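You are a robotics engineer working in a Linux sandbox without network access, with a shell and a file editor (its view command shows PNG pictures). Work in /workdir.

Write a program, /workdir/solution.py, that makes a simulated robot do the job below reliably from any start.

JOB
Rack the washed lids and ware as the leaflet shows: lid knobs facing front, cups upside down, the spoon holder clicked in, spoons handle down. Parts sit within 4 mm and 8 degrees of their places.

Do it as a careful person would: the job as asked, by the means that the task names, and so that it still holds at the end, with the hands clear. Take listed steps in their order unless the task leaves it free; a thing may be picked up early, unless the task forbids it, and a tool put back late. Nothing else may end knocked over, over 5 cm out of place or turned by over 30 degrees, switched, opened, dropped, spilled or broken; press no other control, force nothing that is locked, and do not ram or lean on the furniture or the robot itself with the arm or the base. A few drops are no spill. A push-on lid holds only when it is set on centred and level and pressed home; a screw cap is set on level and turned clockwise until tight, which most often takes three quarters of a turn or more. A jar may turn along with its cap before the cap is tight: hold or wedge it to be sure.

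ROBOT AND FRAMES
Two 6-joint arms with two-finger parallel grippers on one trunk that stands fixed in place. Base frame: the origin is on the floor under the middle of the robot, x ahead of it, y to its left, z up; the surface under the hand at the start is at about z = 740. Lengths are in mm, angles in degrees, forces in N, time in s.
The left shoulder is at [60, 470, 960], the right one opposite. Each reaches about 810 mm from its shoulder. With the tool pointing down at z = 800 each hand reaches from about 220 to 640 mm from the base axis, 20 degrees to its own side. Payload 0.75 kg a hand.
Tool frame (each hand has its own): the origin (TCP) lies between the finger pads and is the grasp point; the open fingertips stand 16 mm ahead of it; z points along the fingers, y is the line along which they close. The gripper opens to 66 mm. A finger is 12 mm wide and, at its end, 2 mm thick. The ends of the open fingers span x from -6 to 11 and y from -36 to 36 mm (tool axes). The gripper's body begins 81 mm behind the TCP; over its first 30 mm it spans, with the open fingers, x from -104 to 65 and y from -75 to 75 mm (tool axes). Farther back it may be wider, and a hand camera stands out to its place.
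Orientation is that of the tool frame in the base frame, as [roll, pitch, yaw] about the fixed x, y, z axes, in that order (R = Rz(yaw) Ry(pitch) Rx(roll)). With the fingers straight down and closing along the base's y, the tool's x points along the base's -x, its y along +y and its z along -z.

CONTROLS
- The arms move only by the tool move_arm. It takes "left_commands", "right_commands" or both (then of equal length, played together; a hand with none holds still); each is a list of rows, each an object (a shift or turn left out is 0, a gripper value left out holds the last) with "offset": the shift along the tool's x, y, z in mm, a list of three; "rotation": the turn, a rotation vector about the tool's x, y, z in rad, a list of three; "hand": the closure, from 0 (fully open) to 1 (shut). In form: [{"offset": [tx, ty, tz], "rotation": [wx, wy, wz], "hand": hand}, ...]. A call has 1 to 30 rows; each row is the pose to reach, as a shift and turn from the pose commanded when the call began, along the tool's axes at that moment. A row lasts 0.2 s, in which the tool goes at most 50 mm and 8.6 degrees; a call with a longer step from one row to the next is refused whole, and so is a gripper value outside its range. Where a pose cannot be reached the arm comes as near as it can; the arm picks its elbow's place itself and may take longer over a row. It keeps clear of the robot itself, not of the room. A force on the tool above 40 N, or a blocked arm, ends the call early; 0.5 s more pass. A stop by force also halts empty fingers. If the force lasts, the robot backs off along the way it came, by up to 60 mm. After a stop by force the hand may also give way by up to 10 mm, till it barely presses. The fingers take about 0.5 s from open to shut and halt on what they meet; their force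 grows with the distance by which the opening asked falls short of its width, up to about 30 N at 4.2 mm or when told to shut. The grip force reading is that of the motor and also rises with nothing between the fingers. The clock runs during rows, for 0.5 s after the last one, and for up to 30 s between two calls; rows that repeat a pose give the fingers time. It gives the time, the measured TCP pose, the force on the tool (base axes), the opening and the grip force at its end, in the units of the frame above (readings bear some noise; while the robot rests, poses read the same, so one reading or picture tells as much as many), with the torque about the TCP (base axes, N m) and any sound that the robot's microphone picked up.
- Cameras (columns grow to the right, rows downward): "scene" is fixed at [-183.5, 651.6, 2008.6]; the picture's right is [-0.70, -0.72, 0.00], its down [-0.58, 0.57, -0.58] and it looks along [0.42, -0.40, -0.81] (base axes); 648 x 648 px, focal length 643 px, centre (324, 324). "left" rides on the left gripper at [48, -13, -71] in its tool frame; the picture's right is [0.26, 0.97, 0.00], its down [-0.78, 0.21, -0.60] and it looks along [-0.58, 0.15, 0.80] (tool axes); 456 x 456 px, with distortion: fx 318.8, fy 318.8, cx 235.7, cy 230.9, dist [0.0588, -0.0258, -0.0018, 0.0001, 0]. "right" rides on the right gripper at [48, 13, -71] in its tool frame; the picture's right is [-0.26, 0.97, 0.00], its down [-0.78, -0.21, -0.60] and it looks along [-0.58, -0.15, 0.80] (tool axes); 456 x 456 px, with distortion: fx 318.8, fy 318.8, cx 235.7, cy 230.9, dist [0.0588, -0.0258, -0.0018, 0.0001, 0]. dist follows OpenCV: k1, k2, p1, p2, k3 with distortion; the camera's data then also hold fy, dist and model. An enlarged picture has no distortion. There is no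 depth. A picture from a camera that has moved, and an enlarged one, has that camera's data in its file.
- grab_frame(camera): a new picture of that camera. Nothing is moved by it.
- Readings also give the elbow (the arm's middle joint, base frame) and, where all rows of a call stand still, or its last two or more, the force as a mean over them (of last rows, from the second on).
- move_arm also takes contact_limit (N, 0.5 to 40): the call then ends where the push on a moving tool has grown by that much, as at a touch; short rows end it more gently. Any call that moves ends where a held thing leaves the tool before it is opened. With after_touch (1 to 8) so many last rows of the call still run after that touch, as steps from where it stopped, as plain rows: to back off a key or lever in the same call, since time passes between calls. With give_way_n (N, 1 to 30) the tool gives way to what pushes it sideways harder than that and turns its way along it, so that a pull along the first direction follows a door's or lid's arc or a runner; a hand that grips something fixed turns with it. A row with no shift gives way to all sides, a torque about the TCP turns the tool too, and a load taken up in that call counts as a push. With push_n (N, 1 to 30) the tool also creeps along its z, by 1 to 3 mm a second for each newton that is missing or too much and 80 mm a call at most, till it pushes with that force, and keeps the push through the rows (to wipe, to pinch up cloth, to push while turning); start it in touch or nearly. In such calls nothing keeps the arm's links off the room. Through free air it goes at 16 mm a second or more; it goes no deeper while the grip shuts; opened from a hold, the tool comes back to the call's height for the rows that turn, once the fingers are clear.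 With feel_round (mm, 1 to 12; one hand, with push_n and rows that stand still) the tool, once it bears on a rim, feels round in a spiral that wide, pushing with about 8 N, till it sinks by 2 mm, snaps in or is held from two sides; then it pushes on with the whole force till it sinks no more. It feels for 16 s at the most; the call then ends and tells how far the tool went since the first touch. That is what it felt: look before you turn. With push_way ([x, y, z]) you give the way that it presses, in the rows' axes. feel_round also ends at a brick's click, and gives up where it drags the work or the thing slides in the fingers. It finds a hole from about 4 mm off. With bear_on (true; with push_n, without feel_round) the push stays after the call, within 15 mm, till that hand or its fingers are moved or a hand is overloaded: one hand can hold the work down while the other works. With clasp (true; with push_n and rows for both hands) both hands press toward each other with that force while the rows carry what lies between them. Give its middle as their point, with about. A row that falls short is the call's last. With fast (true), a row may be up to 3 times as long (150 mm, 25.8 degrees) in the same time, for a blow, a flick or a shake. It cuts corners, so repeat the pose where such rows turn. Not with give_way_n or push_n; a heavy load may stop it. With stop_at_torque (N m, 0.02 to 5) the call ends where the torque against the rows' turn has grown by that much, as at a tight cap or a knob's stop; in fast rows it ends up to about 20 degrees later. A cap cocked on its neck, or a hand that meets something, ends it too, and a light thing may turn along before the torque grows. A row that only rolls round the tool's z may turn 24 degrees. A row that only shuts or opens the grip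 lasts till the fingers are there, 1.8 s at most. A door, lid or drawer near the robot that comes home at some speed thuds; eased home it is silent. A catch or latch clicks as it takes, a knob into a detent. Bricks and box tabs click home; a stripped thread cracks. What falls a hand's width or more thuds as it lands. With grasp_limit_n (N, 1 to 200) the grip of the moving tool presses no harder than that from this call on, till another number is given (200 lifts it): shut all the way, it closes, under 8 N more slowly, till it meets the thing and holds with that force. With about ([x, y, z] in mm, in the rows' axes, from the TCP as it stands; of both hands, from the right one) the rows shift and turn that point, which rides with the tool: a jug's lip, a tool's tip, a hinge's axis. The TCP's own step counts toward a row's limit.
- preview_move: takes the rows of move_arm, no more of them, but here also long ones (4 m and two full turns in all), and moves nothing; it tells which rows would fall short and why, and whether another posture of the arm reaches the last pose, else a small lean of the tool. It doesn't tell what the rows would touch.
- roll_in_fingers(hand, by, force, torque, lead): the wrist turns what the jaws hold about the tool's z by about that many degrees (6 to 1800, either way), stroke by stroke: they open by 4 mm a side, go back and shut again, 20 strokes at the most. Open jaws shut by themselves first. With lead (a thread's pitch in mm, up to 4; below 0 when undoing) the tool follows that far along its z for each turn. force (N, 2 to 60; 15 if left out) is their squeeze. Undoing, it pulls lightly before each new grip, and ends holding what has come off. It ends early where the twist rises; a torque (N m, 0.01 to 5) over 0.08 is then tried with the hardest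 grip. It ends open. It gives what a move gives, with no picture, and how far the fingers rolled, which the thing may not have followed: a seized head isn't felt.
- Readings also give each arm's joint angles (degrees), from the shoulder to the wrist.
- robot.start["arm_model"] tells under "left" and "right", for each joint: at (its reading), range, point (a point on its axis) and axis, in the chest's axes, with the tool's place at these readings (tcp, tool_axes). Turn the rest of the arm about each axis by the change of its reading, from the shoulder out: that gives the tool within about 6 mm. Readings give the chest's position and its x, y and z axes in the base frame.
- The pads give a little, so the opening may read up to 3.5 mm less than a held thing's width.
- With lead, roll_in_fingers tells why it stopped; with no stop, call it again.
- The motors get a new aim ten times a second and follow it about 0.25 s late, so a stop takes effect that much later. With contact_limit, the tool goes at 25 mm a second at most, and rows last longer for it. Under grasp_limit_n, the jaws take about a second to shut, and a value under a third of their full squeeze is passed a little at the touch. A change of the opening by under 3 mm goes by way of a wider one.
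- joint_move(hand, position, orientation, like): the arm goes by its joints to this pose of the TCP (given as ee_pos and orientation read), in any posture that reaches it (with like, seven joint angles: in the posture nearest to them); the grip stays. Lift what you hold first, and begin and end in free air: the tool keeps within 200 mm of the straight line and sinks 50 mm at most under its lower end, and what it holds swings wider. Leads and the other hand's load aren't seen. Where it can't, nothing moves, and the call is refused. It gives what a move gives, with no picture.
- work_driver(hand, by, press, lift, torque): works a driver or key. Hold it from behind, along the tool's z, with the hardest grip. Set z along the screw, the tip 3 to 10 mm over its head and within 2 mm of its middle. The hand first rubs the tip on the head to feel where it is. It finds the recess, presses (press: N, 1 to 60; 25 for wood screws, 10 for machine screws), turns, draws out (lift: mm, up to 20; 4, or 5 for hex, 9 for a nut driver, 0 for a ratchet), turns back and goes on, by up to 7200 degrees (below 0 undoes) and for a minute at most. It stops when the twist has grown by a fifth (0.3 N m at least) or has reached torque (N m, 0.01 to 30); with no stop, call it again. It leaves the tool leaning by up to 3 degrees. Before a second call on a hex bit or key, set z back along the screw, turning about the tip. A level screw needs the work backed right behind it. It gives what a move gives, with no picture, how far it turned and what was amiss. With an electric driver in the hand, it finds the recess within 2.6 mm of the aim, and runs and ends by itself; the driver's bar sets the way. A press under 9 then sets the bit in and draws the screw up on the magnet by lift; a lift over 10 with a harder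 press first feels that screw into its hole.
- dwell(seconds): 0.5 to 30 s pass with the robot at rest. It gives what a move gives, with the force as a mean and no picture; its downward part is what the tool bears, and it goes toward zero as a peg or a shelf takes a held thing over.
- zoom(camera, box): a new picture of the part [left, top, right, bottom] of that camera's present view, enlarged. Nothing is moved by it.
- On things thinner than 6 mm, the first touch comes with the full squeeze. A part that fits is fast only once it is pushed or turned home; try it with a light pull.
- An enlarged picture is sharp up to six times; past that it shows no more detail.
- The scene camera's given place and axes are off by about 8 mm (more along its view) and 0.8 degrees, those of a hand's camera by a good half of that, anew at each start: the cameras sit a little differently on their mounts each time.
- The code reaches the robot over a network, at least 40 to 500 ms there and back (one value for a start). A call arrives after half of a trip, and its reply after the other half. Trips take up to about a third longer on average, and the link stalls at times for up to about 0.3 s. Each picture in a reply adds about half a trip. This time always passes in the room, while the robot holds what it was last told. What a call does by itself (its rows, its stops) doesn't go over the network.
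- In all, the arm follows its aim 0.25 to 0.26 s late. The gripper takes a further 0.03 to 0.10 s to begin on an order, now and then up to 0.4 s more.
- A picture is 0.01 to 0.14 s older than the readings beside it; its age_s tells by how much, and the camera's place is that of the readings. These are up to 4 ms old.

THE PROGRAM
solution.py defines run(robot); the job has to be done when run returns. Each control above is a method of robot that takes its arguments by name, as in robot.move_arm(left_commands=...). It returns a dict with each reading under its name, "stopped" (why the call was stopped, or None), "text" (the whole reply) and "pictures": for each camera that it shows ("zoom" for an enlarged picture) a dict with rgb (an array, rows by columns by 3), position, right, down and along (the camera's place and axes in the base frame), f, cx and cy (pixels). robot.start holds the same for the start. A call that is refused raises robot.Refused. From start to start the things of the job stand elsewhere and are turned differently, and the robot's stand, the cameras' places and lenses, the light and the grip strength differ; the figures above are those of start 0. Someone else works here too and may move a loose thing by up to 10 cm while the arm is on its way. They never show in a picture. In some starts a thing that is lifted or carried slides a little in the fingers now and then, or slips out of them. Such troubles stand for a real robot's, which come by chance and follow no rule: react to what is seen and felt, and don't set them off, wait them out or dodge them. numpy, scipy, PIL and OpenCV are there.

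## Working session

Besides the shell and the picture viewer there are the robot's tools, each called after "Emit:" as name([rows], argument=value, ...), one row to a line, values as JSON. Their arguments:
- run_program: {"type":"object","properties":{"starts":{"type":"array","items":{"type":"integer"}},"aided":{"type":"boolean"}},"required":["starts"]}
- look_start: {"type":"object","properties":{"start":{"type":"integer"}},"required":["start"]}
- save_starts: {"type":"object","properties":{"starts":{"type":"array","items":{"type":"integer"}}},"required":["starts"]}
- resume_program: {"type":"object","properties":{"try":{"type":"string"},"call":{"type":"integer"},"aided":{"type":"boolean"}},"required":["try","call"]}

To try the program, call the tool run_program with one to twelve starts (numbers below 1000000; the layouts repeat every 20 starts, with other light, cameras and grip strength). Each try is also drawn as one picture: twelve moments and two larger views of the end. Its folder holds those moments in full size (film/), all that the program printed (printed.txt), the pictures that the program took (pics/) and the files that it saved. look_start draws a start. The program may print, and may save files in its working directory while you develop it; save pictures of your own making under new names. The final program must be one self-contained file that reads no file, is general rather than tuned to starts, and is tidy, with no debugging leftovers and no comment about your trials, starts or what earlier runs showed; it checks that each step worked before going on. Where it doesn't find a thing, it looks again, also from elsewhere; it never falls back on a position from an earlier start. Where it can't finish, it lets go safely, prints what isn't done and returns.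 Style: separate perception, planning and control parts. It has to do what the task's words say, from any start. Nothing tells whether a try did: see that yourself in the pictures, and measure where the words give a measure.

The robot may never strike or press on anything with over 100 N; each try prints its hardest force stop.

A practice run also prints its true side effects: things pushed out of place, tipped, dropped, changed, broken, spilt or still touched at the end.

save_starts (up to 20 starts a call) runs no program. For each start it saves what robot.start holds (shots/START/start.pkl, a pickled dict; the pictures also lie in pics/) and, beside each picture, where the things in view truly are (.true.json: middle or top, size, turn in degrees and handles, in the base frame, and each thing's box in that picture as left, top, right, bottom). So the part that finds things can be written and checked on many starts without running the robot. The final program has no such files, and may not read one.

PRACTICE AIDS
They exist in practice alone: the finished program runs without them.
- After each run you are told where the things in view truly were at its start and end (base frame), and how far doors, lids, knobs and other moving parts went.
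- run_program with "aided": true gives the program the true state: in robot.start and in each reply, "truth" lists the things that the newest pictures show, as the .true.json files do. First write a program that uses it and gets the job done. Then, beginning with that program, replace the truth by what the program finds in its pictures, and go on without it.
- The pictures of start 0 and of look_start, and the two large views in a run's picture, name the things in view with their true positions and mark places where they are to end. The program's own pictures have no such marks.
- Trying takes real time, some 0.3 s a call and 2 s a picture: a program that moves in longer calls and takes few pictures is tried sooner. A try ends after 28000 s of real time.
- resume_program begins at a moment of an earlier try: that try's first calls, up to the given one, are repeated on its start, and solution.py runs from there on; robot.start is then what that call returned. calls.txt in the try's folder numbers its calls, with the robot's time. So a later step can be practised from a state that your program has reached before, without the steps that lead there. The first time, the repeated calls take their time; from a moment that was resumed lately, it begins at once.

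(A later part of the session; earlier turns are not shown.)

```bash
cd /workdir/dev; cat src/30_things.py
```

```text
# ======================================================================================================================
# Measures of the things. A thing's frame has z up and its origin in the middle of its foot; a spoon's lies in its middle,
# with x towards its bowl and z out of its hollow.
# ======================================================================================================================

class Shape:
    """What a thing looks like and what room it takes.

    lines:  samples of its edges: point, tangent, the normals of the two faces, whether it shows as a crease, and shade
            (1 where the thing is lighter than what lies beside it, -1 where darker, 0 where that is not known).
    flanks: its cones, whose outline depends on the eye: start, end, both radii, number of samples and shade.
    solids and balls: its bulk at rest and when carried; core: what of it hides its own edges.
    """

    def __init__(self, parts, solids, balls=None, core=None):
        self.lines = np.vstack([lines for lines, _ in parts])
        self.flanks = [flank for _, flanks in parts for flank in flanks]
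        self.solids, self.balls, self.core = solids, balls, core or Solids()

    def edges(self, eye):
        """The edges that an eye in the shape's frame sees: points, tangents, outward directions, shades, and which are outline."""
        lines = self.lines
        first, second = (((eye - lines[:, :3]) * lines[:, k:k + 3]).sum(1) > 0 for k in (6, 9))
        outward = lines[:, 9:12] + lines[:, 6:9] * (1 - lines[:, 12:13] * (first == second)[:, None])
        rows = [np.c_[lines[:, :6], outward, lines[:, 13], first != second][(first != second) | (first & (lines[:, 12] > 0))]]
        for start, end, low, high, count, shade in self.flanks:
            axis, length = unit(end - start), norm(end - start)
            level = (eye - start) @ axis
            toward = eye - start - level * axis
            cosine = (low + (high - low) * level / length) / max(norm(toward), 1e-6)
            for sign in (-1, 1) if abs(cosine) < 0.95 else ():
                out = cosine * unit(toward) + sign * math.sqrt(1 - cosine ** 2) * np.cross(axis, unit(toward))
                foot, head = start + low * out, end + high * out
                points = foot + ((np.arange(count) + 0.5) / count)[:, None] * (head - foot)
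                rows.append(np.c_[points, np.tile(np.r_[unit(head - foot), np.cross(unit(head - foot), np.cross(out, axis)), shade, 1], (count, 1))])
        rows = np.vstack(rows)
        rows = rows[~self.core.hide(eye, rows[:, :3] + 0.5 * rows[:, 6:9] + 2 * unit(eye - rows[:, :3]))]
        return rows[:, :3], rows[:, 3:6], rows[:, 6:9], rows[:, 9], rows[:, 10]


def edge_samples(points, tangents, first, second, crease, shade):
    return np.column_stack([np.broadcast_to(v, np.shape(points)) for v in (points, tangents, first, second)]
                           + [np.full(len(points), float(v)) for v in (crease, shade)])


def lathe(profile, creases=(), shade=0, centre=(0, 0, 0), density=1.0):
    """The edges of a turned body. Its profile of (radius, height) runs upward on the outside."""
    profile, centre = np.array(profile, float), np.array(centre, float)
    steps = np.diff(profile, axis=0)
    normals = unit(steps[:, ::-1] * [1, -1])
    lines = [np.zeros((0, 14))]
    for i in range(1, len(profile) - 1):
        if i in creases or steps[i] @ normals[i - 1] < 0:
            out = circle(int(density * np.clip(1.5 * profile[i, 0], 24, 96)))
            first, second = (out * n[0] + EZ * n[1] for n in normals[i - 1:i + 1])
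            lines.append(edge_samples(centre + out * profile[i, 0] + EZ * profile[i, 1], np.cross(EZ, out), first, second,
                                      i in creases, shade))
    flanks = [(centre + EZ * a[1], centre + EZ * b[1], a[0], b[0], round(density * norm(b - a) / 5), shade)
              for a, b in zip(profile, profile[1:]) if b[1] - a[1] > 1.5 and density * norm(b - a) > 4]
    return np.vstack(lines), flanks


def flat_outline(corners, spacing, shade=0, both_sides=False):
    """The edges of an upward face, whose corners run anticlockwise."""
    corners, lines = np.array(corners, float), []
    for a, b in zip(corners, np.roll(corners, -1, 0)):
        count = max(1, round(norm(b - a) / spacing))
        points, out = a + ((np.arange(count) + 0.5) / count)[:, None] * (b - a), np.cross(unit(b - a), EZ)
        lines.append(edge_samples(points, unit(b - a), EZ, -EZ if both_sides else out, True, shade))
    return np.vstack(lines), []


def box_top(corner, opposite, spacing, shade=0):
    (x0, y0, _), (x1, y1, z) = np.minimum(corner, opposite), np.maximum(corner, opposite)
    return flat_outline([[x0, y0, z], [x1, y0, z], [x1, y1, z], [x0, y1, z]], spacing, shade)


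# The rack's x points to the back and its y to the left; its origin lies on the counter under its middle.
RACK_FLOOR, RAIL_TOP, RAIL_SPREAD, SLOT_Y, BAR_THICKNESS = 14.0, 26.5, 35.0, 87.0, 6.0
SLOTS = [(111.8, 30.0, 77.0, 30.8, 92.7), (49.8, 21.0, 75.0, 30.6, 90.6),  # x, distance of the two bars,
         (-15.2, 21.0, 63.0, 29.3, 77.4), (-80.3, 21.0, 51.0, 27.5, 63.7)]  # half length, top of bars, top of posts
TALL_PEGS = [(51.7, -53.2), (51.7, -139.3), (-28.3, -139.3)]
SHORT_PEGS = [(-103.3, -53.3), (-103.3, -139.8)]
SEAT = np.array([115.8, -99.2, 0.0])
SEAT_TOP = 22.7


def make_rack():
    boxes, rods = [], []
    for x, spacing, half, bar, post in SLOTS:
        for u in (x - spacing / 2, x + spacing / 2):
            boxes.append(([u - BAR_THICKNESS / 2, SLOT_Y - half, 6], [u + BAR_THICKNESS / 2, SLOT_Y + half, bar]))
            rods += [([u, SLOT_Y + v, bar - 8], [u, SLOT_Y + v, post], 3.05, 10) for v in (-half, half)]
    boxes += [([-110, SLOT_Y + v - 2, 6], [131, SLOT_Y + v + 2, RAIL_TOP]) for v in (-RAIL_SPREAD, RAIL_SPREAD)]
    for end in (-1, 1):
        boxes.append((SEAT + [-17.8, end * 71.25, 6], SEAT + [17.8, end * 74.85, SEAT_TOP]))
        boxes += [(SEAT + [u * 14.2, end * 49.8, 6], SEAT + [u * 17.8, end * 71.25, SEAT_TOP]) for u in (-1, 1)]
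    for pegs, foot, shoulder, level, top, count in ((TALL_PEGS, 16.0, 10.8, 59.2, 67.0, 8), (SHORT_PEGS, 17.7, 13.8, 28.0, 35.4, 3)):
        for (x, y), way in itertools.product(pegs, (EX, EY, -EX, -EY)):
            rods.append(([x, y, 15] + foot * way, [x, y, level] + shoulder * way, 2.5, count))
            rods.append(([x, y, top] + way, [x, y, top] + 7 * way, 2.5, 2))
    parts = [box_top(a, b, 6, 1) for a, b in boxes]
    parts.append((np.zeros((0, 14)), [(np.array(a, float), np.array(b, float), r, r, count, 1) for a, b, r, count in rods]))
    wires = Solids.join([Solids.box(a, b) for a, b in boxes] + [Solids.rod(a, b, r) for a, b, r, _ in rods])
    walls = Solids.join([Solids.box([s * 141, -190, 0], [s * 150, 190, 36]) for s in (-1, 1)]
                        + [Solids.box([-150, s * 181, 0], [150, s * 190, 36]) for s in (-1, 1)])
    return Shape(parts, wires + walls, core=wires + walls.grown(-1))


def make_lid(radius, height):
    rim = [(radius - 12, 2.8), (radius - 0.6, 2.9), (radius, 5), (radius - 0.6, 6.9), (radius - 12, 7)]
    lip = [(radius - 20, 0), (radius - 14, 0.1), (radius - 14, 2.8)]
    dome = [(radius - 20, 7)] + [(r, 9 + (height - 39) * (1 - (r * r - 280) / ((radius - 21.5) ** 2 - 280)))
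                                 for r in np.linspace(radius - 21.5, 16.7, 4)]
    knob = [(r, height - d) for r, d in ((16.7, 29.7), (16.7, 25.7), (11, 21), (11, 14.4), (20.3, 8.8), (20.5, 6), (20.2, 3.6), (14, 0.9), (0, 0))]
    head = Solids.disc(20.5, height - 10.5, height - 1) + Solids.disc(11, 20, height - 10) + Solids.disc(16.7, 10, height - 24)
    steel = Solids.disc(radius, 2.8, 7) + Solids.disc(radius - 14, 0, 7) + Solids.disc(radius - 22, 5, 11) + Solids.disc(0.5 * radius, 8, height - 33)
    balls = np.vstack([ball_ring(radius - 2.2, 5, 2.2, 72), ball_ring(radius - 17.5, 3.5, 3.5, 36), ball_ring(0.45 * radius, 9, 8, 12),
                       ball_ring(14, height - 6, 6.5, 10), [[0, 0, height - 24, 14]]])
    return Shape([lathe(rim), lathe(lip), lathe(dome), lathe(knob, shade=-1, density=2)], head + steel, balls, (head + steel).grown(-1.2))


def make_cup(mouth, shoulder, top, height):
    """A tumbler or a bowl, upside down."""
    levels = np.linspace(0, height, round(height / 12) + 1)
    radii = np.interp(levels, [0, height - 2.6], [mouth, shoulder])
    solids = Solids.join(Solids.disc((r0 + r1) / 2, z0, z1) for r0, r1, z0, z1 in zip(radii, radii[1:], levels, levels[1:]))
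    balls = np.vstack([ball_ring(r - 4, np.clip(z, 4, height - 4), 4, 18) for r, z in zip(radii, levels)])
    profile = [(0, 0), (mouth, 0), (shoulder, height - 2.6), (top, height), (0, height)]
    return Shape([lathe(profile, creases=(2, 3), density=1.5)], solids, balls)


def make_plate():
    profile = [(0, 0), (79.5, 0), (83, 2.7), (88, 15.9), (85, 16), (80.2, 3), (0, 3)]
    wall = Solids.join(Solids.box([82, -10, 0], [88, 10, 16]).moved(rot_z(a)) for a in range(0, 360, 12))
    balls = np.vstack([ball_ring(80, 3, 3, 64), ball_ring(85, 13, 3, 64), ball_ring(60, 4, 4, 24), ball_ring(30, 4, 4, 12)])
    lines, _ = lathe(profile, creases=(3, 4), density=1.5)
    return Shape([(lines, [])], Solids.disc(83, 0, 3) + wall, balls, Solids.disc(81, 0.5, 3) + Solids.disc(83, 3, 6))


TUBES = (-54.0, -18.0, 18.0, 54.0)
HOLDER_HEIGHT, HOLDER_BASE, TUBE_FLOOR = 66.0, 8.0, 6.8


def make_holder():
    tube = [(12.6, HOLDER_BASE + 2), (12.6, 65), (11, HOLDER_HEIGHT), (7.75, 62.4), (7.75, 60)]
    parts = [lathe(tube, creases=(1, 3), centre=(x, 0, 0)) for x in TUBES]
    for lines, _ in parts:
        lines[:, 6:12] = np.tile(unit(lines[:, 6:9] + lines[:, 9:12] + 3 * EZ), 2)
    foot = [[-70.3, -13.4], [70.3, -13.4], [70.3, 13.4], [-70.3, 13.4]]
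    lower, _ = flat_outline(np.c_[foot, np.full(4, 0.5)], 5)
    lower[:, 6:9], lower[:, 12] = -EZ, 0
    parts += [flat_outline(np.c_[foot, np.full(4, HOLDER_BASE - 0.4)], 5), (lower, [])]
    tubes = Solids.join(Solids.rod([x, 0, 0], [x, 0, HOLDER_HEIGHT], 12.6) for x in TUBES)
    rest = Solids.box([-70.5, -13.5, 0], [70.5, 13.5, HOLDER_BASE]) + Solids.box([-54, -2, 0], [54, 2, 62])
    balls = np.vstack([np.c_[grid(TUBES, [0], [20, 37, 54]), np.full(12, 12.6)],
                       np.c_[grid(np.linspace(-66.5, 66.5, 12), [-9.5, 9.5], [4]), np.full(24, 4)]])
    return Shape(parts, tubes + rest, balls, (tubes.moved(shift(z=-4)) + rest).grown(-0.5))


SPOON_HALF = 70.5


def make_spoon():
    handle = [(29, 3.2), (0, 4.3), (-67, 4.3), (-SPOON_HALF, 1.2)]
    angles = np.radians(np.linspace(-158, 158, 32))
    bowl = np.c_[50 + 20.5 * np.cos(angles), 13.3 * np.sin(angles)]
    corners = np.c_[np.vstack([handle, np.array(handle[::-1]) * [1, -1], bowl]), np.repeat([0, 0.6], [8, 32])]
    solids = Solids.box([-SPOON_HALF, -4.3, -1], [30, 4.3, 1]) + Solids.rod([45, 0, -4], [45, 0, 2], 13.3) \
        + Solids.rod([58, 0, -4], [58, 0, 2], 12.3)
    balls = np.vstack([np.c_[grid(np.linspace(-68.5, 28, 17), [-2.3, 2.3], [0]), np.full(34, 2)],
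                       np.c_[(bowl[::2] - [50, 0]) * 0.82 + [50, 0], np.zeros(16), np.full(16, 3)]])
    return Shape([flat_outline(corners, 3.5, both_sides=True)], solids, balls)


RACK = make_rack()
LID_SIZES = {"large lid": (86.0, 54.2), "medium lid": (74.0, 51.8), "small lid": (62.0, 49.4)}
CUP_SIZES = {"tumbler": (31.0, 23.25, 20.0, 85.0), "bowl": (29.0, 24.9, 22.0, 34.0)}
SHAPES = {"plate": make_plate(), "holder": make_holder(), "spoon": make_spoon(),
          **{kind: make_lid(*size) for kind, size in LID_SIZES.items()},
          **{kind: make_cup(*size) for kind, size in CUP_SIZES.items()}}
COUNTER, TRAY = 740.0, 4.0
REST_HEIGHTS = {"spoon": 15.0, "tumbler": 2.0, "bowl": 2.0}  # a spoon lies on rails, a cup on a tray or beside it

# The parts that show best from above: their heights over the thing's foot, and the headings that look different.
MARK_LEVELS = {"plate": (15,), "holder": (64,), "spoon": (0,), "tumbler": (84,), "bowl": (33,),
               **{kind: (5, height - 6) for kind, (_, height) in LID_SIZES.items()}}
HEADINGS = {"holder": range(0, 180, 4), "spoon": range(0, 360, 4)}
USUAL_SUPPORT = 0.72  # the share of a thing's edges that a picture has to show
LEAST_SUPPORT = {"tumbler": 0.55, "bowl": 0.58, "spoon": 0.76, "holder": 0.77}  # bare steel mirrors what lies beside it
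WARE = {"plate": 1, "large lid": 1, "medium lid": 1, "small lid": 1, "holder": 1, "spoon": 4, "tumbler": 3, "bowl": 2}


class Place:
    """Where a thing is to go, as a pose in the rack's frame, and from how high it is let down there.

    play:    the greatest misfit with which it is seated; neat: the greatest that is not worth a touch-up.
    aims:    the poses at which it may be let go, the best first, and costs: what speaks against each.
    entry:   a height just over the narrowest part of its way down, and seated: one that it only gets below once it is in.
    press:   how far the hand aims below where the thing comes to bear.
    """

    def __init__(self, kind, name, pose, play, rise, entry, seated=3.5, press=0.0, aims=None, costs=0.0, neat=None):
        self.kind, self.name, self.pose, self.play, self.neat = kind, name, pose, play, neat or play
        self.rise, self.entry, self.seated, self.press = rise, entry, seated, press
        self.aims, self.costs = pose[None] if aims is None else aims, costs

    def misfit(self, pose):
        """The three offsets, the lean and the twist of a thing at a pose in the rack's frame; a spoon's at its handle's end."""
        axis, point = (0, -SPOON_HALF * EX) if self.kind == "spoon" else (2, 0 * EZ)
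        twist = to_twist(inverse(self.pose) @ pose)[3] if self.kind == "spoon" else 0.0
        return np.r_[apply(pose, point) - apply(self.pose, point), angle_between(pose[:3, axis], self.pose[:3, axis]), twist]

    def holds(self, pose, neatly=False):
        return bool((abs(self.misfit(pose)) < (self.neat if neatly else self.play)).all())


def slot_place(number, kind, radius, thickness, rise, nearer):
    """What stands on edge falls against one side of its slot. It is set down nearer to that side, so that it falls less."""
    height = RAIL_TOP + math.sqrt(radius ** 2 - (RAIL_SPREAD - 2) ** 2)
    pose = shift(SLOTS[number][0] + thickness / 2, SLOT_Y - 0.5, height) @ rot_y(-90)
    return Place(kind, f"slot {number + 1}", pose, (12, 4, 5, 19, 180), rise, 14.0, aims=shift(nearer) @ pose[None])


def tube_place(number, foot):
    """A spoon is set down leaning the way it will rest. It leans aside or is turned only to give the hand room."""
    upright = rot_y(-90) @ shift(SPOON_HALF)
    aside, turned = grid([0, 3], [0, -6, 6, -20, 20, -40, 40, -65, 65, 90]).T
    aims = foot @ rot_z(turned) @ shift(1.2) @ rot_y(4.0) @ rot_x(aside) @ upright
    costs = aside / 10 + abs(turned) / 40 + 3 * (abs(turned) > 8)
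    return Place("spoon", f"tube {number + 1}", foot @ upright, (8.5, 8.5, 4.5, 15, 180), 70, 7.0, 3.5, 2.5, aims, costs, (3.5, 3.5, 4.5, 7.2, 8))


def leaflet_places():
    """The places in the leaflet's order."""
    places = [slot_place(0, "plate", 87.5, 16.0, 55, 2.0)]
    places += [slot_place(i + 1, kind, radius, 7.0, 55 - 5 * i, -2.0) for i, (kind, (radius, _)) in enumerate(LID_SIZES.items())]
    seat = shift(*SEAT) @ shift(z=RACK_FLOOR)
    places.append(Place("holder", "seat", seat @ rot_z(90), (2.5, 2.5, 7.6, 5.5, 180), 25, 11.5, 8.0, 3.5))
    places += [tube_place(i, seat @ shift(0, y, TUBE_FLOOR)) for i, y in enumerate(TUBES[::-1])]
    for kind, name, pegs, rise in (("tumbler", "tall peg", TALL_PEGS, 68), ("bowl", "short peg", SHORT_PEGS, 38)):
        places += [Place(kind, f"{name} {i + 1}", shift(x, y, RACK_FLOOR), (9, 9, 4, 8, 180), rise, 6.0, 3.5, 1.0, neat=(2, 2, 3.5, 5, 180))
                   for i, (x, y) in enumerate(pegs)]
    return places
```

```bash
cd /workdir/dev; cat src/60_control.py; cat src/55_grips.py
```

```text
# ======================================================================================================================
# Control
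# ======================================================================================================================

HELD_UP = 7.0  # a tool that stays this far above its aim is resting on something


class Setback(Exception):
    """A step did not work."""


def order(robot, control, **arguments):
    try:
        return getattr(robot, control)(**arguments)
    except robot.Refused as refusal:
        raise Setback(f"{control} was refused: {refusal}") from None


def joint_readings(reply, side):
    angles, sign = reply[side + "_joint angles"], MIRROR[side]
    return np.array([sign * angles[0], angles[1], angles[3], sign * angles[4], angles[5], sign * angles[6]], float)


class Arm:
    """Moves one arm in the world frame. Its joints are soft and have friction, so their aims lead the angles wanted."""

    def __init__(self, robot, side, calibration):
        self.robot, self.side, self.calibration = robot, side, calibration
        self.hold = None
        self.snapped = False  # whether something has been heard to snap home
        self.read(robot.start)
        self.forget_aim()

    def forget_aim(self):
        """After a stop the aim is only roughly known: it is about where the arm stands."""
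        self.aim, self.push, self.trim, self.adrift = self.readings, np.zeros(6), np.zeros(6), True

    def read(self, reply):
        self.reply, self.width = reply, reply[self.side + "_width"]
        self.snapped |= any(sound in str(reply.get("heard")) for sound in ("snap", "click"))
        pose = shift(*reply[self.side + "_ee_pos"])
        pose[:3, :3] = Rotation.from_euler("xyz", reply[self.side + "_orientation"], degrees=True).as_matrix()
        self.readings = nearest_joints(inverse(shoulder_pose(self.side)) @ pose, joint_readings(reply, self.side))

    @property
    def thing(self):
        return self.hold.thing if self.hold else None

    @property
    def joints(self):
        return self.readings + self.calibration.offsets(self.side)

    @property
    def body(self):
        load = (self.thing.shape, self.hold.pose) if self.hold else None
        return Body(self.side, self.calibration.shoulder(self.side), self.width, load)

    @property
    def tool(self):
        return self.calibration.shoulder(self.side) @ tool_pose(self.joints)

    def lead(self, joints, push):
        """The aims at which the joints come to these angles when pushed in these directions."""
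        torques = gravity_torques(joints)
        sag = torques * [0, 0.13, 0.13, 0.5, 0.15, 0] + [0, 0.2, 0, 0, 0, 0]
        friction = np.array([0.12, 0.3 + 0.07 * abs(torques[1]), 0.4, 0.18, 0.16, 0.12])
        return joints - self.calibration.offsets(self.side) - sag + push * friction + self.trim

    def take_command(self):
        """Gives the arm an aim where it stands, so that later rows have a known pose to count from."""
        self.push, self.trim = np.zeros(6), np.zeros(6)
        aim = self.lead(self.joints, self.push)
        pose, sign = shoulder_pose(self.side) @ tool_pose(aim), MIRROR[self.side]
        self.read(order(
            self.robot, "joint_move", hand=self.side, position=pose[:3, 3].tolist(),
            orientation=(Rotation.from_matrix(pose[:3, :3]).as_euler("xyz") / DEG).tolist(),
            like=[float(a) for a in (sign * aim[0], aim[1], 0, aim[2], sign * aim[3], aim[4], sign * aim[5])]))
        self.aim, self.adrift = aim, False

    def play(self, aims):
        """Sends joint aims, one for each row."""
        for first in range(0, len(aims), 30):
            part = aims[first:first + 30]
            twists = to_twist(inverse(tool_pose(self.aim)) @ tool_pose(part))
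            rows = [{"offset": t[:3].tolist(), "rotation": (t[3:] * DEG).tolist()} for t in twists]
            self.read(order(self.robot, "move_arm", **{self.side + "_commands": rows}))
            self.aim, stop = part[-1], self.reply["stopped"] or "out of reach" * ("out of reach" in self.reply["text"])
            if stop:
                self.forget_aim()
            self.mind_load()
            if stop:
                raise Setback(f"the {self.side} arm was stopped: {stop}")

    def mind_load(self):
        """Keeps a held thing's pose up to date, and notices when the fingers have closed on nothing."""
        thing = self.thing
        if thing:
            thing.pose = self.tool @ self.hold.pose
            if self.width < 1.2 or "left the tool" in str(self.reply.get("stopped")):
                self.hold, thing.held, thing.lost = None, False, True
                thing.pose[2, 3] = min(thing.pose[2, 3], thing.first_pose[2, 3])
                raise Setback(f"the {thing.kind} has slipped out of the {self.side} hand")

    def follow(self, path):
        """Passes through postures, one for each row."""
        if np.isnan(path).any():
            raise Setback(f"the {self.side} arm cannot reach that far")
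        aims, last = [], self.joints
        for joints in path:
            moving = abs(joints - last) * JOINT_LEVERS > 0.45
            self.push, last = np.where(moving, np.sign(joints - last), self.push), np.where(moving, joints, last)
            aims.append(self.lead(joints, self.push))
        easing = math.ceil(travel_length(self.aim, aims[0]) / 16)
        self.play(np.vstack([between_joints(self.aim, aims[0], np.arange(1, easing) / easing), aims]))

    def travel(self, corners, step=None):
        """Goes through postures in straight joins, easing off at each. A row is at most step millimetres long."""
        if self.adrift:
            self.take_command()
        step = step or (24.0 if self.hold else 38.0)
        path = []
        for start, end in zip(corners, corners[1:]):
            tools = tool_pose(between_joints(start, end, np.linspace(0, 1, 13)))
            twists = to_twist(inverse(tools[:-1]) @ tools[1:])
            count = math.ceil(12 * max(norm(twists[:, :3], axis=1).max(), 5.5 * norm(twists[:, 3:], axis=1).max(), 0.1) / step)
            speeds = np.r_[0.25, 0.6, np.ones(max(count - 1, 0)), 0.6, 0.25]
            path += list(between_joints(start, end, np.cumsum(speeds) / speeds.sum()))
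        self.trim = self.trim / 2
        self.follow(np.array(path))

    def slide(self, tool, step=8.0):
        """Takes the tool along a straight line."""
        self.follow(self.body.line(self.tool, tool, step)[1:])

    def miss(self, tool, points):
        """How far points that ride with the tool are from where they would be at this tool pose."""
        return apply(self.tool, points) - apply(tool, points)

    def steer(self, tool):
        """Trims the aims by what the joints now lack of a tool pose."""
        errors = np.nan_to_num(self.body.solve(tool, loosely=True) - self.joints)
        self.trim = np.clip(self.trim + np.where(errors * self.push > 0, 0.65, 0.35) * errors, -1.0, 1.0)

    def settle(self, tool, tolerance=1.0, points=np.zeros((1, 3)), weights=(1, 1, 1), tries=12):
        """Goes to a tool pose and corrects the aim till the points are within the tolerance; gives how far off they stay."""
        for attempt in range(tries + 1):
            miss = norm(self.miss(tool, points) * weights, axis=1).max()
            if miss < tolerance * max(1, attempt / 6) or attempt == tries:
                return miss
            if attempt:
                self.steer(tool)
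            self.slide(tool)

    def let_down(self, tool, heights, points, most_lag=HELD_UP):
        """Goes down through heights over a tool pose, steering at each, and gives the height at which it ends or is held up."""
        self.snapped = False
        for height in heights:
            self.follow(self.body.solve(shift(z=height) @ tool, loosely=True)[None])
            lag = self.miss(shift(z=height) @ tool, points)[:, 2].mean()
            if lag > most_lag or self.snapped:
                break
            self.steer(shift(z=height + lag * (0.2 if height > 4 else 1.0)) @ tool)
        return height + lag

    def bed(self, tool, height, points, tolerance=0.7):
        """Aims at a height over a tool pose that makes the load bear lightly, and shifts it till it is right over that pose."""
        for attempt in range(10):
            self.follow(self.body.solve(shift(z=height) @ tool, loosely=True)[None])
            miss = self.miss(tool, points).mean(0)
            if norm(miss[:2]) < tolerance * max(1, attempt / 4) or self.snapped:
                break
            self.steer(shift(z=miss[2]) @ tool)
        return miss[2]

    def ease(self):
        """Stops pressing: brings the aim back to where the arm stands."""
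        self.push, self.trim = np.zeros(6), np.zeros(6)
        self.follow(self.joints[None])

    def pause(self):
        """Lets things come to rest, and takes fresh readings."""
        self.read(order(self.robot, "dwell", seconds=0.5))
        self.mind_load()

    def set_opening(self, opening):
        if opening == 0 or abs(opening - self.width) > 1:
            hand = float(np.clip(1 - opening / FULL_OPENING, 0, 1))
            self.read(order(self.robot, "move_arm", **{self.side + "_commands": [{"hand": hand}]}))
            if self.reply["stopped"]:
                self.forget_aim()


class Cameras:
    """Takes pictures and gives them their true poses."""

    def __init__(self, robot, calibration, arms):
        self.robot, self.calibration, self.arms = robot, calibration, arms
        self.lenses = robot.start["pictures"]
        self.scene_pose, self.scene_trusted = calibration.trunk() @ camera_pose(self.lenses["scene"]), False

    def blockers(self, name, without=None):
        """The robot as it stands, but for one held thing."""
        return Solids.join([ROBOT_TABLE] + [arm.body.solids(arm.joints, arm.thing is not without) for arm in self.arms.values()])

    def camera(self, name, without=None):
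        pose = self.scene_pose if name == "scene" else self.calibration.camera(name, self.arms[name].readings)
        return Camera(self.lenses[name], pose, self.blockers(name, without))

    def take(self, name, points=None, border=0.0, without=None):
        """A view from a camera, enlarged to some points with a border of so many millimetres if they are given."""
        camera = self.camera(name, without)
        half = np.inf
        if points is not None:
            pixels = np.clip(camera.project(points), 0, camera.size)
            half = max(np.ptp(pixels, axis=0).max() / 2 + border * camera.focal / norm(points.mean(0) - camera.eye), camera.size[0] / 11)
        if half < 0.42 * camera.size[0]:
            middle = np.clip((pixels.min(0) + pixels.max(0)) / 2, half + 1, camera.size - half - 1).astype(int)
            box = [int(v) for v in np.r_[middle - int(half), middle + int(half)]]
            picture = order(self.robot, "zoom", camera=name, box=box)["pictures"]["zoom"]
        else:
            picture = order(self.robot, "grab_frame", camera=name)["pictures"][name]
        if name == "scene":
            return View(picture, self.scene_pose, camera.blockers)
        arm = self.arms[name]
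        arm.readings = nearest_joints(inverse(shoulder_pose(name)) @ camera_pose(picture) @ inverse(camera_mount(name)), arm.readings)
        return View(picture, self.calibration.camera(name, arm.readings), camera.blockers)


class Grips:
    """The ways to hold one kind of thing, and the turns that leave it looking the same.

    Each way has a tool pose in the thing's frame, a cost, the width that it spans and the opening that it needs.
    """

    def __init__(self, choices, spins):
        self.tools, self.costs, self.widths, self.openings = (np.array(column) for column in zip(*choices))
        self.spins = np.array(spins)


def pinches(point, depth, tilts, width, opening, cost=0.0, stance=np.eye(4)):
    """Tool poses from above that close along y on a point, depth behind the fingertips, tilted about y."""
    return [(shift(*point) @ stance @ rot_y(tilt) @ DOWN @ rot_z(flip) @ shift(-PAD_MIDDLE, 0, depth - FINGERTIP),
             cost + (tilt / 55) ** 2, width, opening) for tilt in tilts for flip in (0, 180)]


def make_grips():
    round_spins = rot_z(np.arange(0, 360, 8))
    grips = {kind: Grips(pinches([0, 0, height - 6], 9, (0, 12, 24, 36, 48), 41, 62), round_spins)
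             for kind, (_, height) in LID_SIZES.items()}
    grips["tumbler"] = Grips(pinches([0, 0, 72], 8, (0, 15, 30, 40, 48, 56, 64, 72, 85), 49, 66), round_spins)
    grips["bowl"] = Grips(pinches([0, 0, 23], 9, (0, 15, 30, 42, 55), 53, 66), round_spins)
    wall = [pinch for tilt in range(-40, 41, 10)
            for pinch in pinches([0, 82.3, 5 + 5 * abs(math.sin(tilt * DEG))], 0, [tilt], 3.5, 16, 0, rot_x(-20.5))]
    grips["plate"] = Grips(wall, round_spins)
    tubes = pinches([18, 0, 52], 9, range(-30, 46, 15), 25, 44)
    for azimuth in (-25, 0, 25):
        tubes += pinches([54, 0, 52], 9, (0, 15, 30, 42, 54), 25, 44, 0.6 + abs(azimuth) / 40, rot_z(azimuth))
    grips["holder"] = Grips(tubes, rot_z([0, 180]))
    handle = [pinch for x in (4, 10, 16) for pinch in pinches([x, 0, 0], 6, range(0, 51, 10), 8, 24)]
    across = pinches([51, 0, -1], 5.5, (20, 30, 38, 45, 60, 75), 26.5, 37, 1.0)
    flat = [pinch for sign in (-1, 1) for pinch in pinches([52, 0, -1], 5, (30, 45, 60, 75, 90), 6.5, 22, 0.5, rot_x(90 * sign))]
    grips["spoon"] = Grips(handle + across + flat, rot_x([0]))
    return grips


GRIPS = make_grips()
HOLDER_PRESSES = Grips([press for azimuth in range(0, 360, 30) for press in pinches([18, 0, 62], 0, (15, 28, 40, 50), 0, 0, 0, rot_z(azimuth))],
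                       rot_z([0, 180]))  # shut fingers in the mouth of a middle tube
BACK_OFF, LIFT = 50.0, 40.0


class Hold:
    """How a thing sits in a hand: its pose in the tool frame, the fingers' width on it and the opening that frees it."""

    def __init__(self, thing, pose, width, opening):
        self.thing, self.pose, self.width, self.opening = thing, pose, width, opening

    def grips(self):
        return Grips([(inverse(self.pose), 0.0, self.width, self.opening)], GRIPS[self.thing.kind].spins)


class Station:
    """Poses at which a thing may be taken or let go. The open hand comes and goes along its fingers, the load straight up and down."""

    def __init__(self, poses, obstacles, rise=LIFT, costs=0.0, place=None):
        self.poses, self.obstacles, self.rise, self.place = np.reshape(poses, (-1, 4, 4)), obstacles, rise, place
        self.costs = np.broadcast_to(costs, len(self.poses))
        self.taker = None  # for a station in the air: the one at which the other hand takes over

    def options(self, body, grips):
        """The tool poses for each grip, and their costs as far as the arm's reach goes."""
        tools = (self.poses[:, None] @ grips.spins).reshape(-1, 4, 4) @ grips.tools[:, None]
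        ends = (tools, tools @ shift(z=-BACK_OFF), shift(z=self.rise) @ tools)
        strains = np.nan_to_num(np.max([strain(body.solve(end)) for end in ends], 0), nan=np.inf, posinf=np.inf)
        return tools, strains + np.repeat(self.costs, len(grips.spins))

    def crowding(self, body, tool, width, opening):
        """A cost for how near the arm comes to other things; infinite if it would touch one."""
        gap = body.holding(opening).least_gap(body.line(tool, tool @ shift(z=-BACK_OFF), 25), self.obstacles, 0.5)
        if gap > 0.5:
            gap = min(gap, body.holding(width).least_gap(body.line(tool, shift(z=self.rise) @ tool, 25)[1:], self.obstacles, 0.5))
        return (max(10 - gap, 0) / 6) ** 2 if gap > 0.5 else np.inf


class Transfer:
    """A grip's cost, its tool pose at each of some stations, its width and its opening."""

    def __init__(self, cost=np.inf, tools=None, width=None, opening=None):
        self.cost, self.tools, self.width, self.opening = cost, tools, width, opening


def plan_transfer(body, grips, stations, worst=np.inf):
    """The best grip that serves all stations; one of infinite cost if none costs less than worst."""
    tools, costs = zip(*(station.options(body, grips) for station in stations))
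    checked = set()
    while True:
        totals = grips.costs + sum(cost.min(1) for cost in costs)
        grip = totals.argmin()
        if totals[grip] >= worst:
            return Transfer()
        picks = [(k, grip, cost[grip].argmin()) for k, cost in enumerate(costs)]
        pending = [pick for pick in picks if pick not in checked]
        if not pending:
            return Transfer(totals[grip], [tools[k][grip, i] for k, _, i in picks], grips.widths[grip], grips.openings[grip])
        k, _, i = pending[-1]
        costs[k][grip, i] += stations[k].crowding(body, tools[k][grip, i], grips.widths[grip], grips.openings[grip])
        checked.add(pending[-1])


def changeovers(room, thing, giver):
    """Stations at which an arm can leave a thing to be taken anew: free spots, and for the plate also the other hand."""
    obstacles = room.near_work([thing])
    stations = [Station(spot, obstacles) for spot in room.free_spots(thing) if thing.held or norm(spot - thing.pose) > 20]
    for x, y in grid([330, 400], [-80, 0, 80]) if thing.kind == "plate" else ():
        given, taken = (Station(shift(x, y, 250), obstacles + Solids.box([-500, y, 200], [900, y + 900 * sign, 900]), 0.0)
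                        for sign in (MIRROR[giver], -MIRROR[giver]))
        given.taker = taken
        stations.append(given)
    return stations


def plan_leg(bodies, holds, room, thing, target):
    """The arm for the next leg of a thing's way to a station, and where that leg ends: there, or at a changeover."""
    def first_cost(side, end, worst):
        if thing.held:
            return plan_transfer(bodies[side], holds[side].grips(), [end], worst).cost
        return plan_transfer(bodies[side], GRIPS[thing.kind], [start, end], worst).cost

    start, least, leg = Station(thing.pose, room.near_work([thing])), np.inf, (None, None)
    sides = [side for side in SIDES if not thing.held or holds[side] and holds[side].thing is thing]
    for side in sides:
        cost = first_cost(side, target, least)
        if cost < least:
            least, leg = cost, (side, target)
    extra = {"tumbler": 1.5, "plate": 2.5}.get(thing.kind, 10.0)
    for side in sides if least > extra else ():
        for end in changeovers(room, thing, side):
            cost = extra + first_cost(side, end, least - extra)
            if cost < least:
                cost += min(plan_transfer(bodies[taker], GRIPS[thing.kind], [end.taker or end, target], least - cost).cost
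                            for taker in ([other(side)] if end.taker else SIDES))
            if cost < least:
                least, leg = cost, (side, end)
    return leg
```

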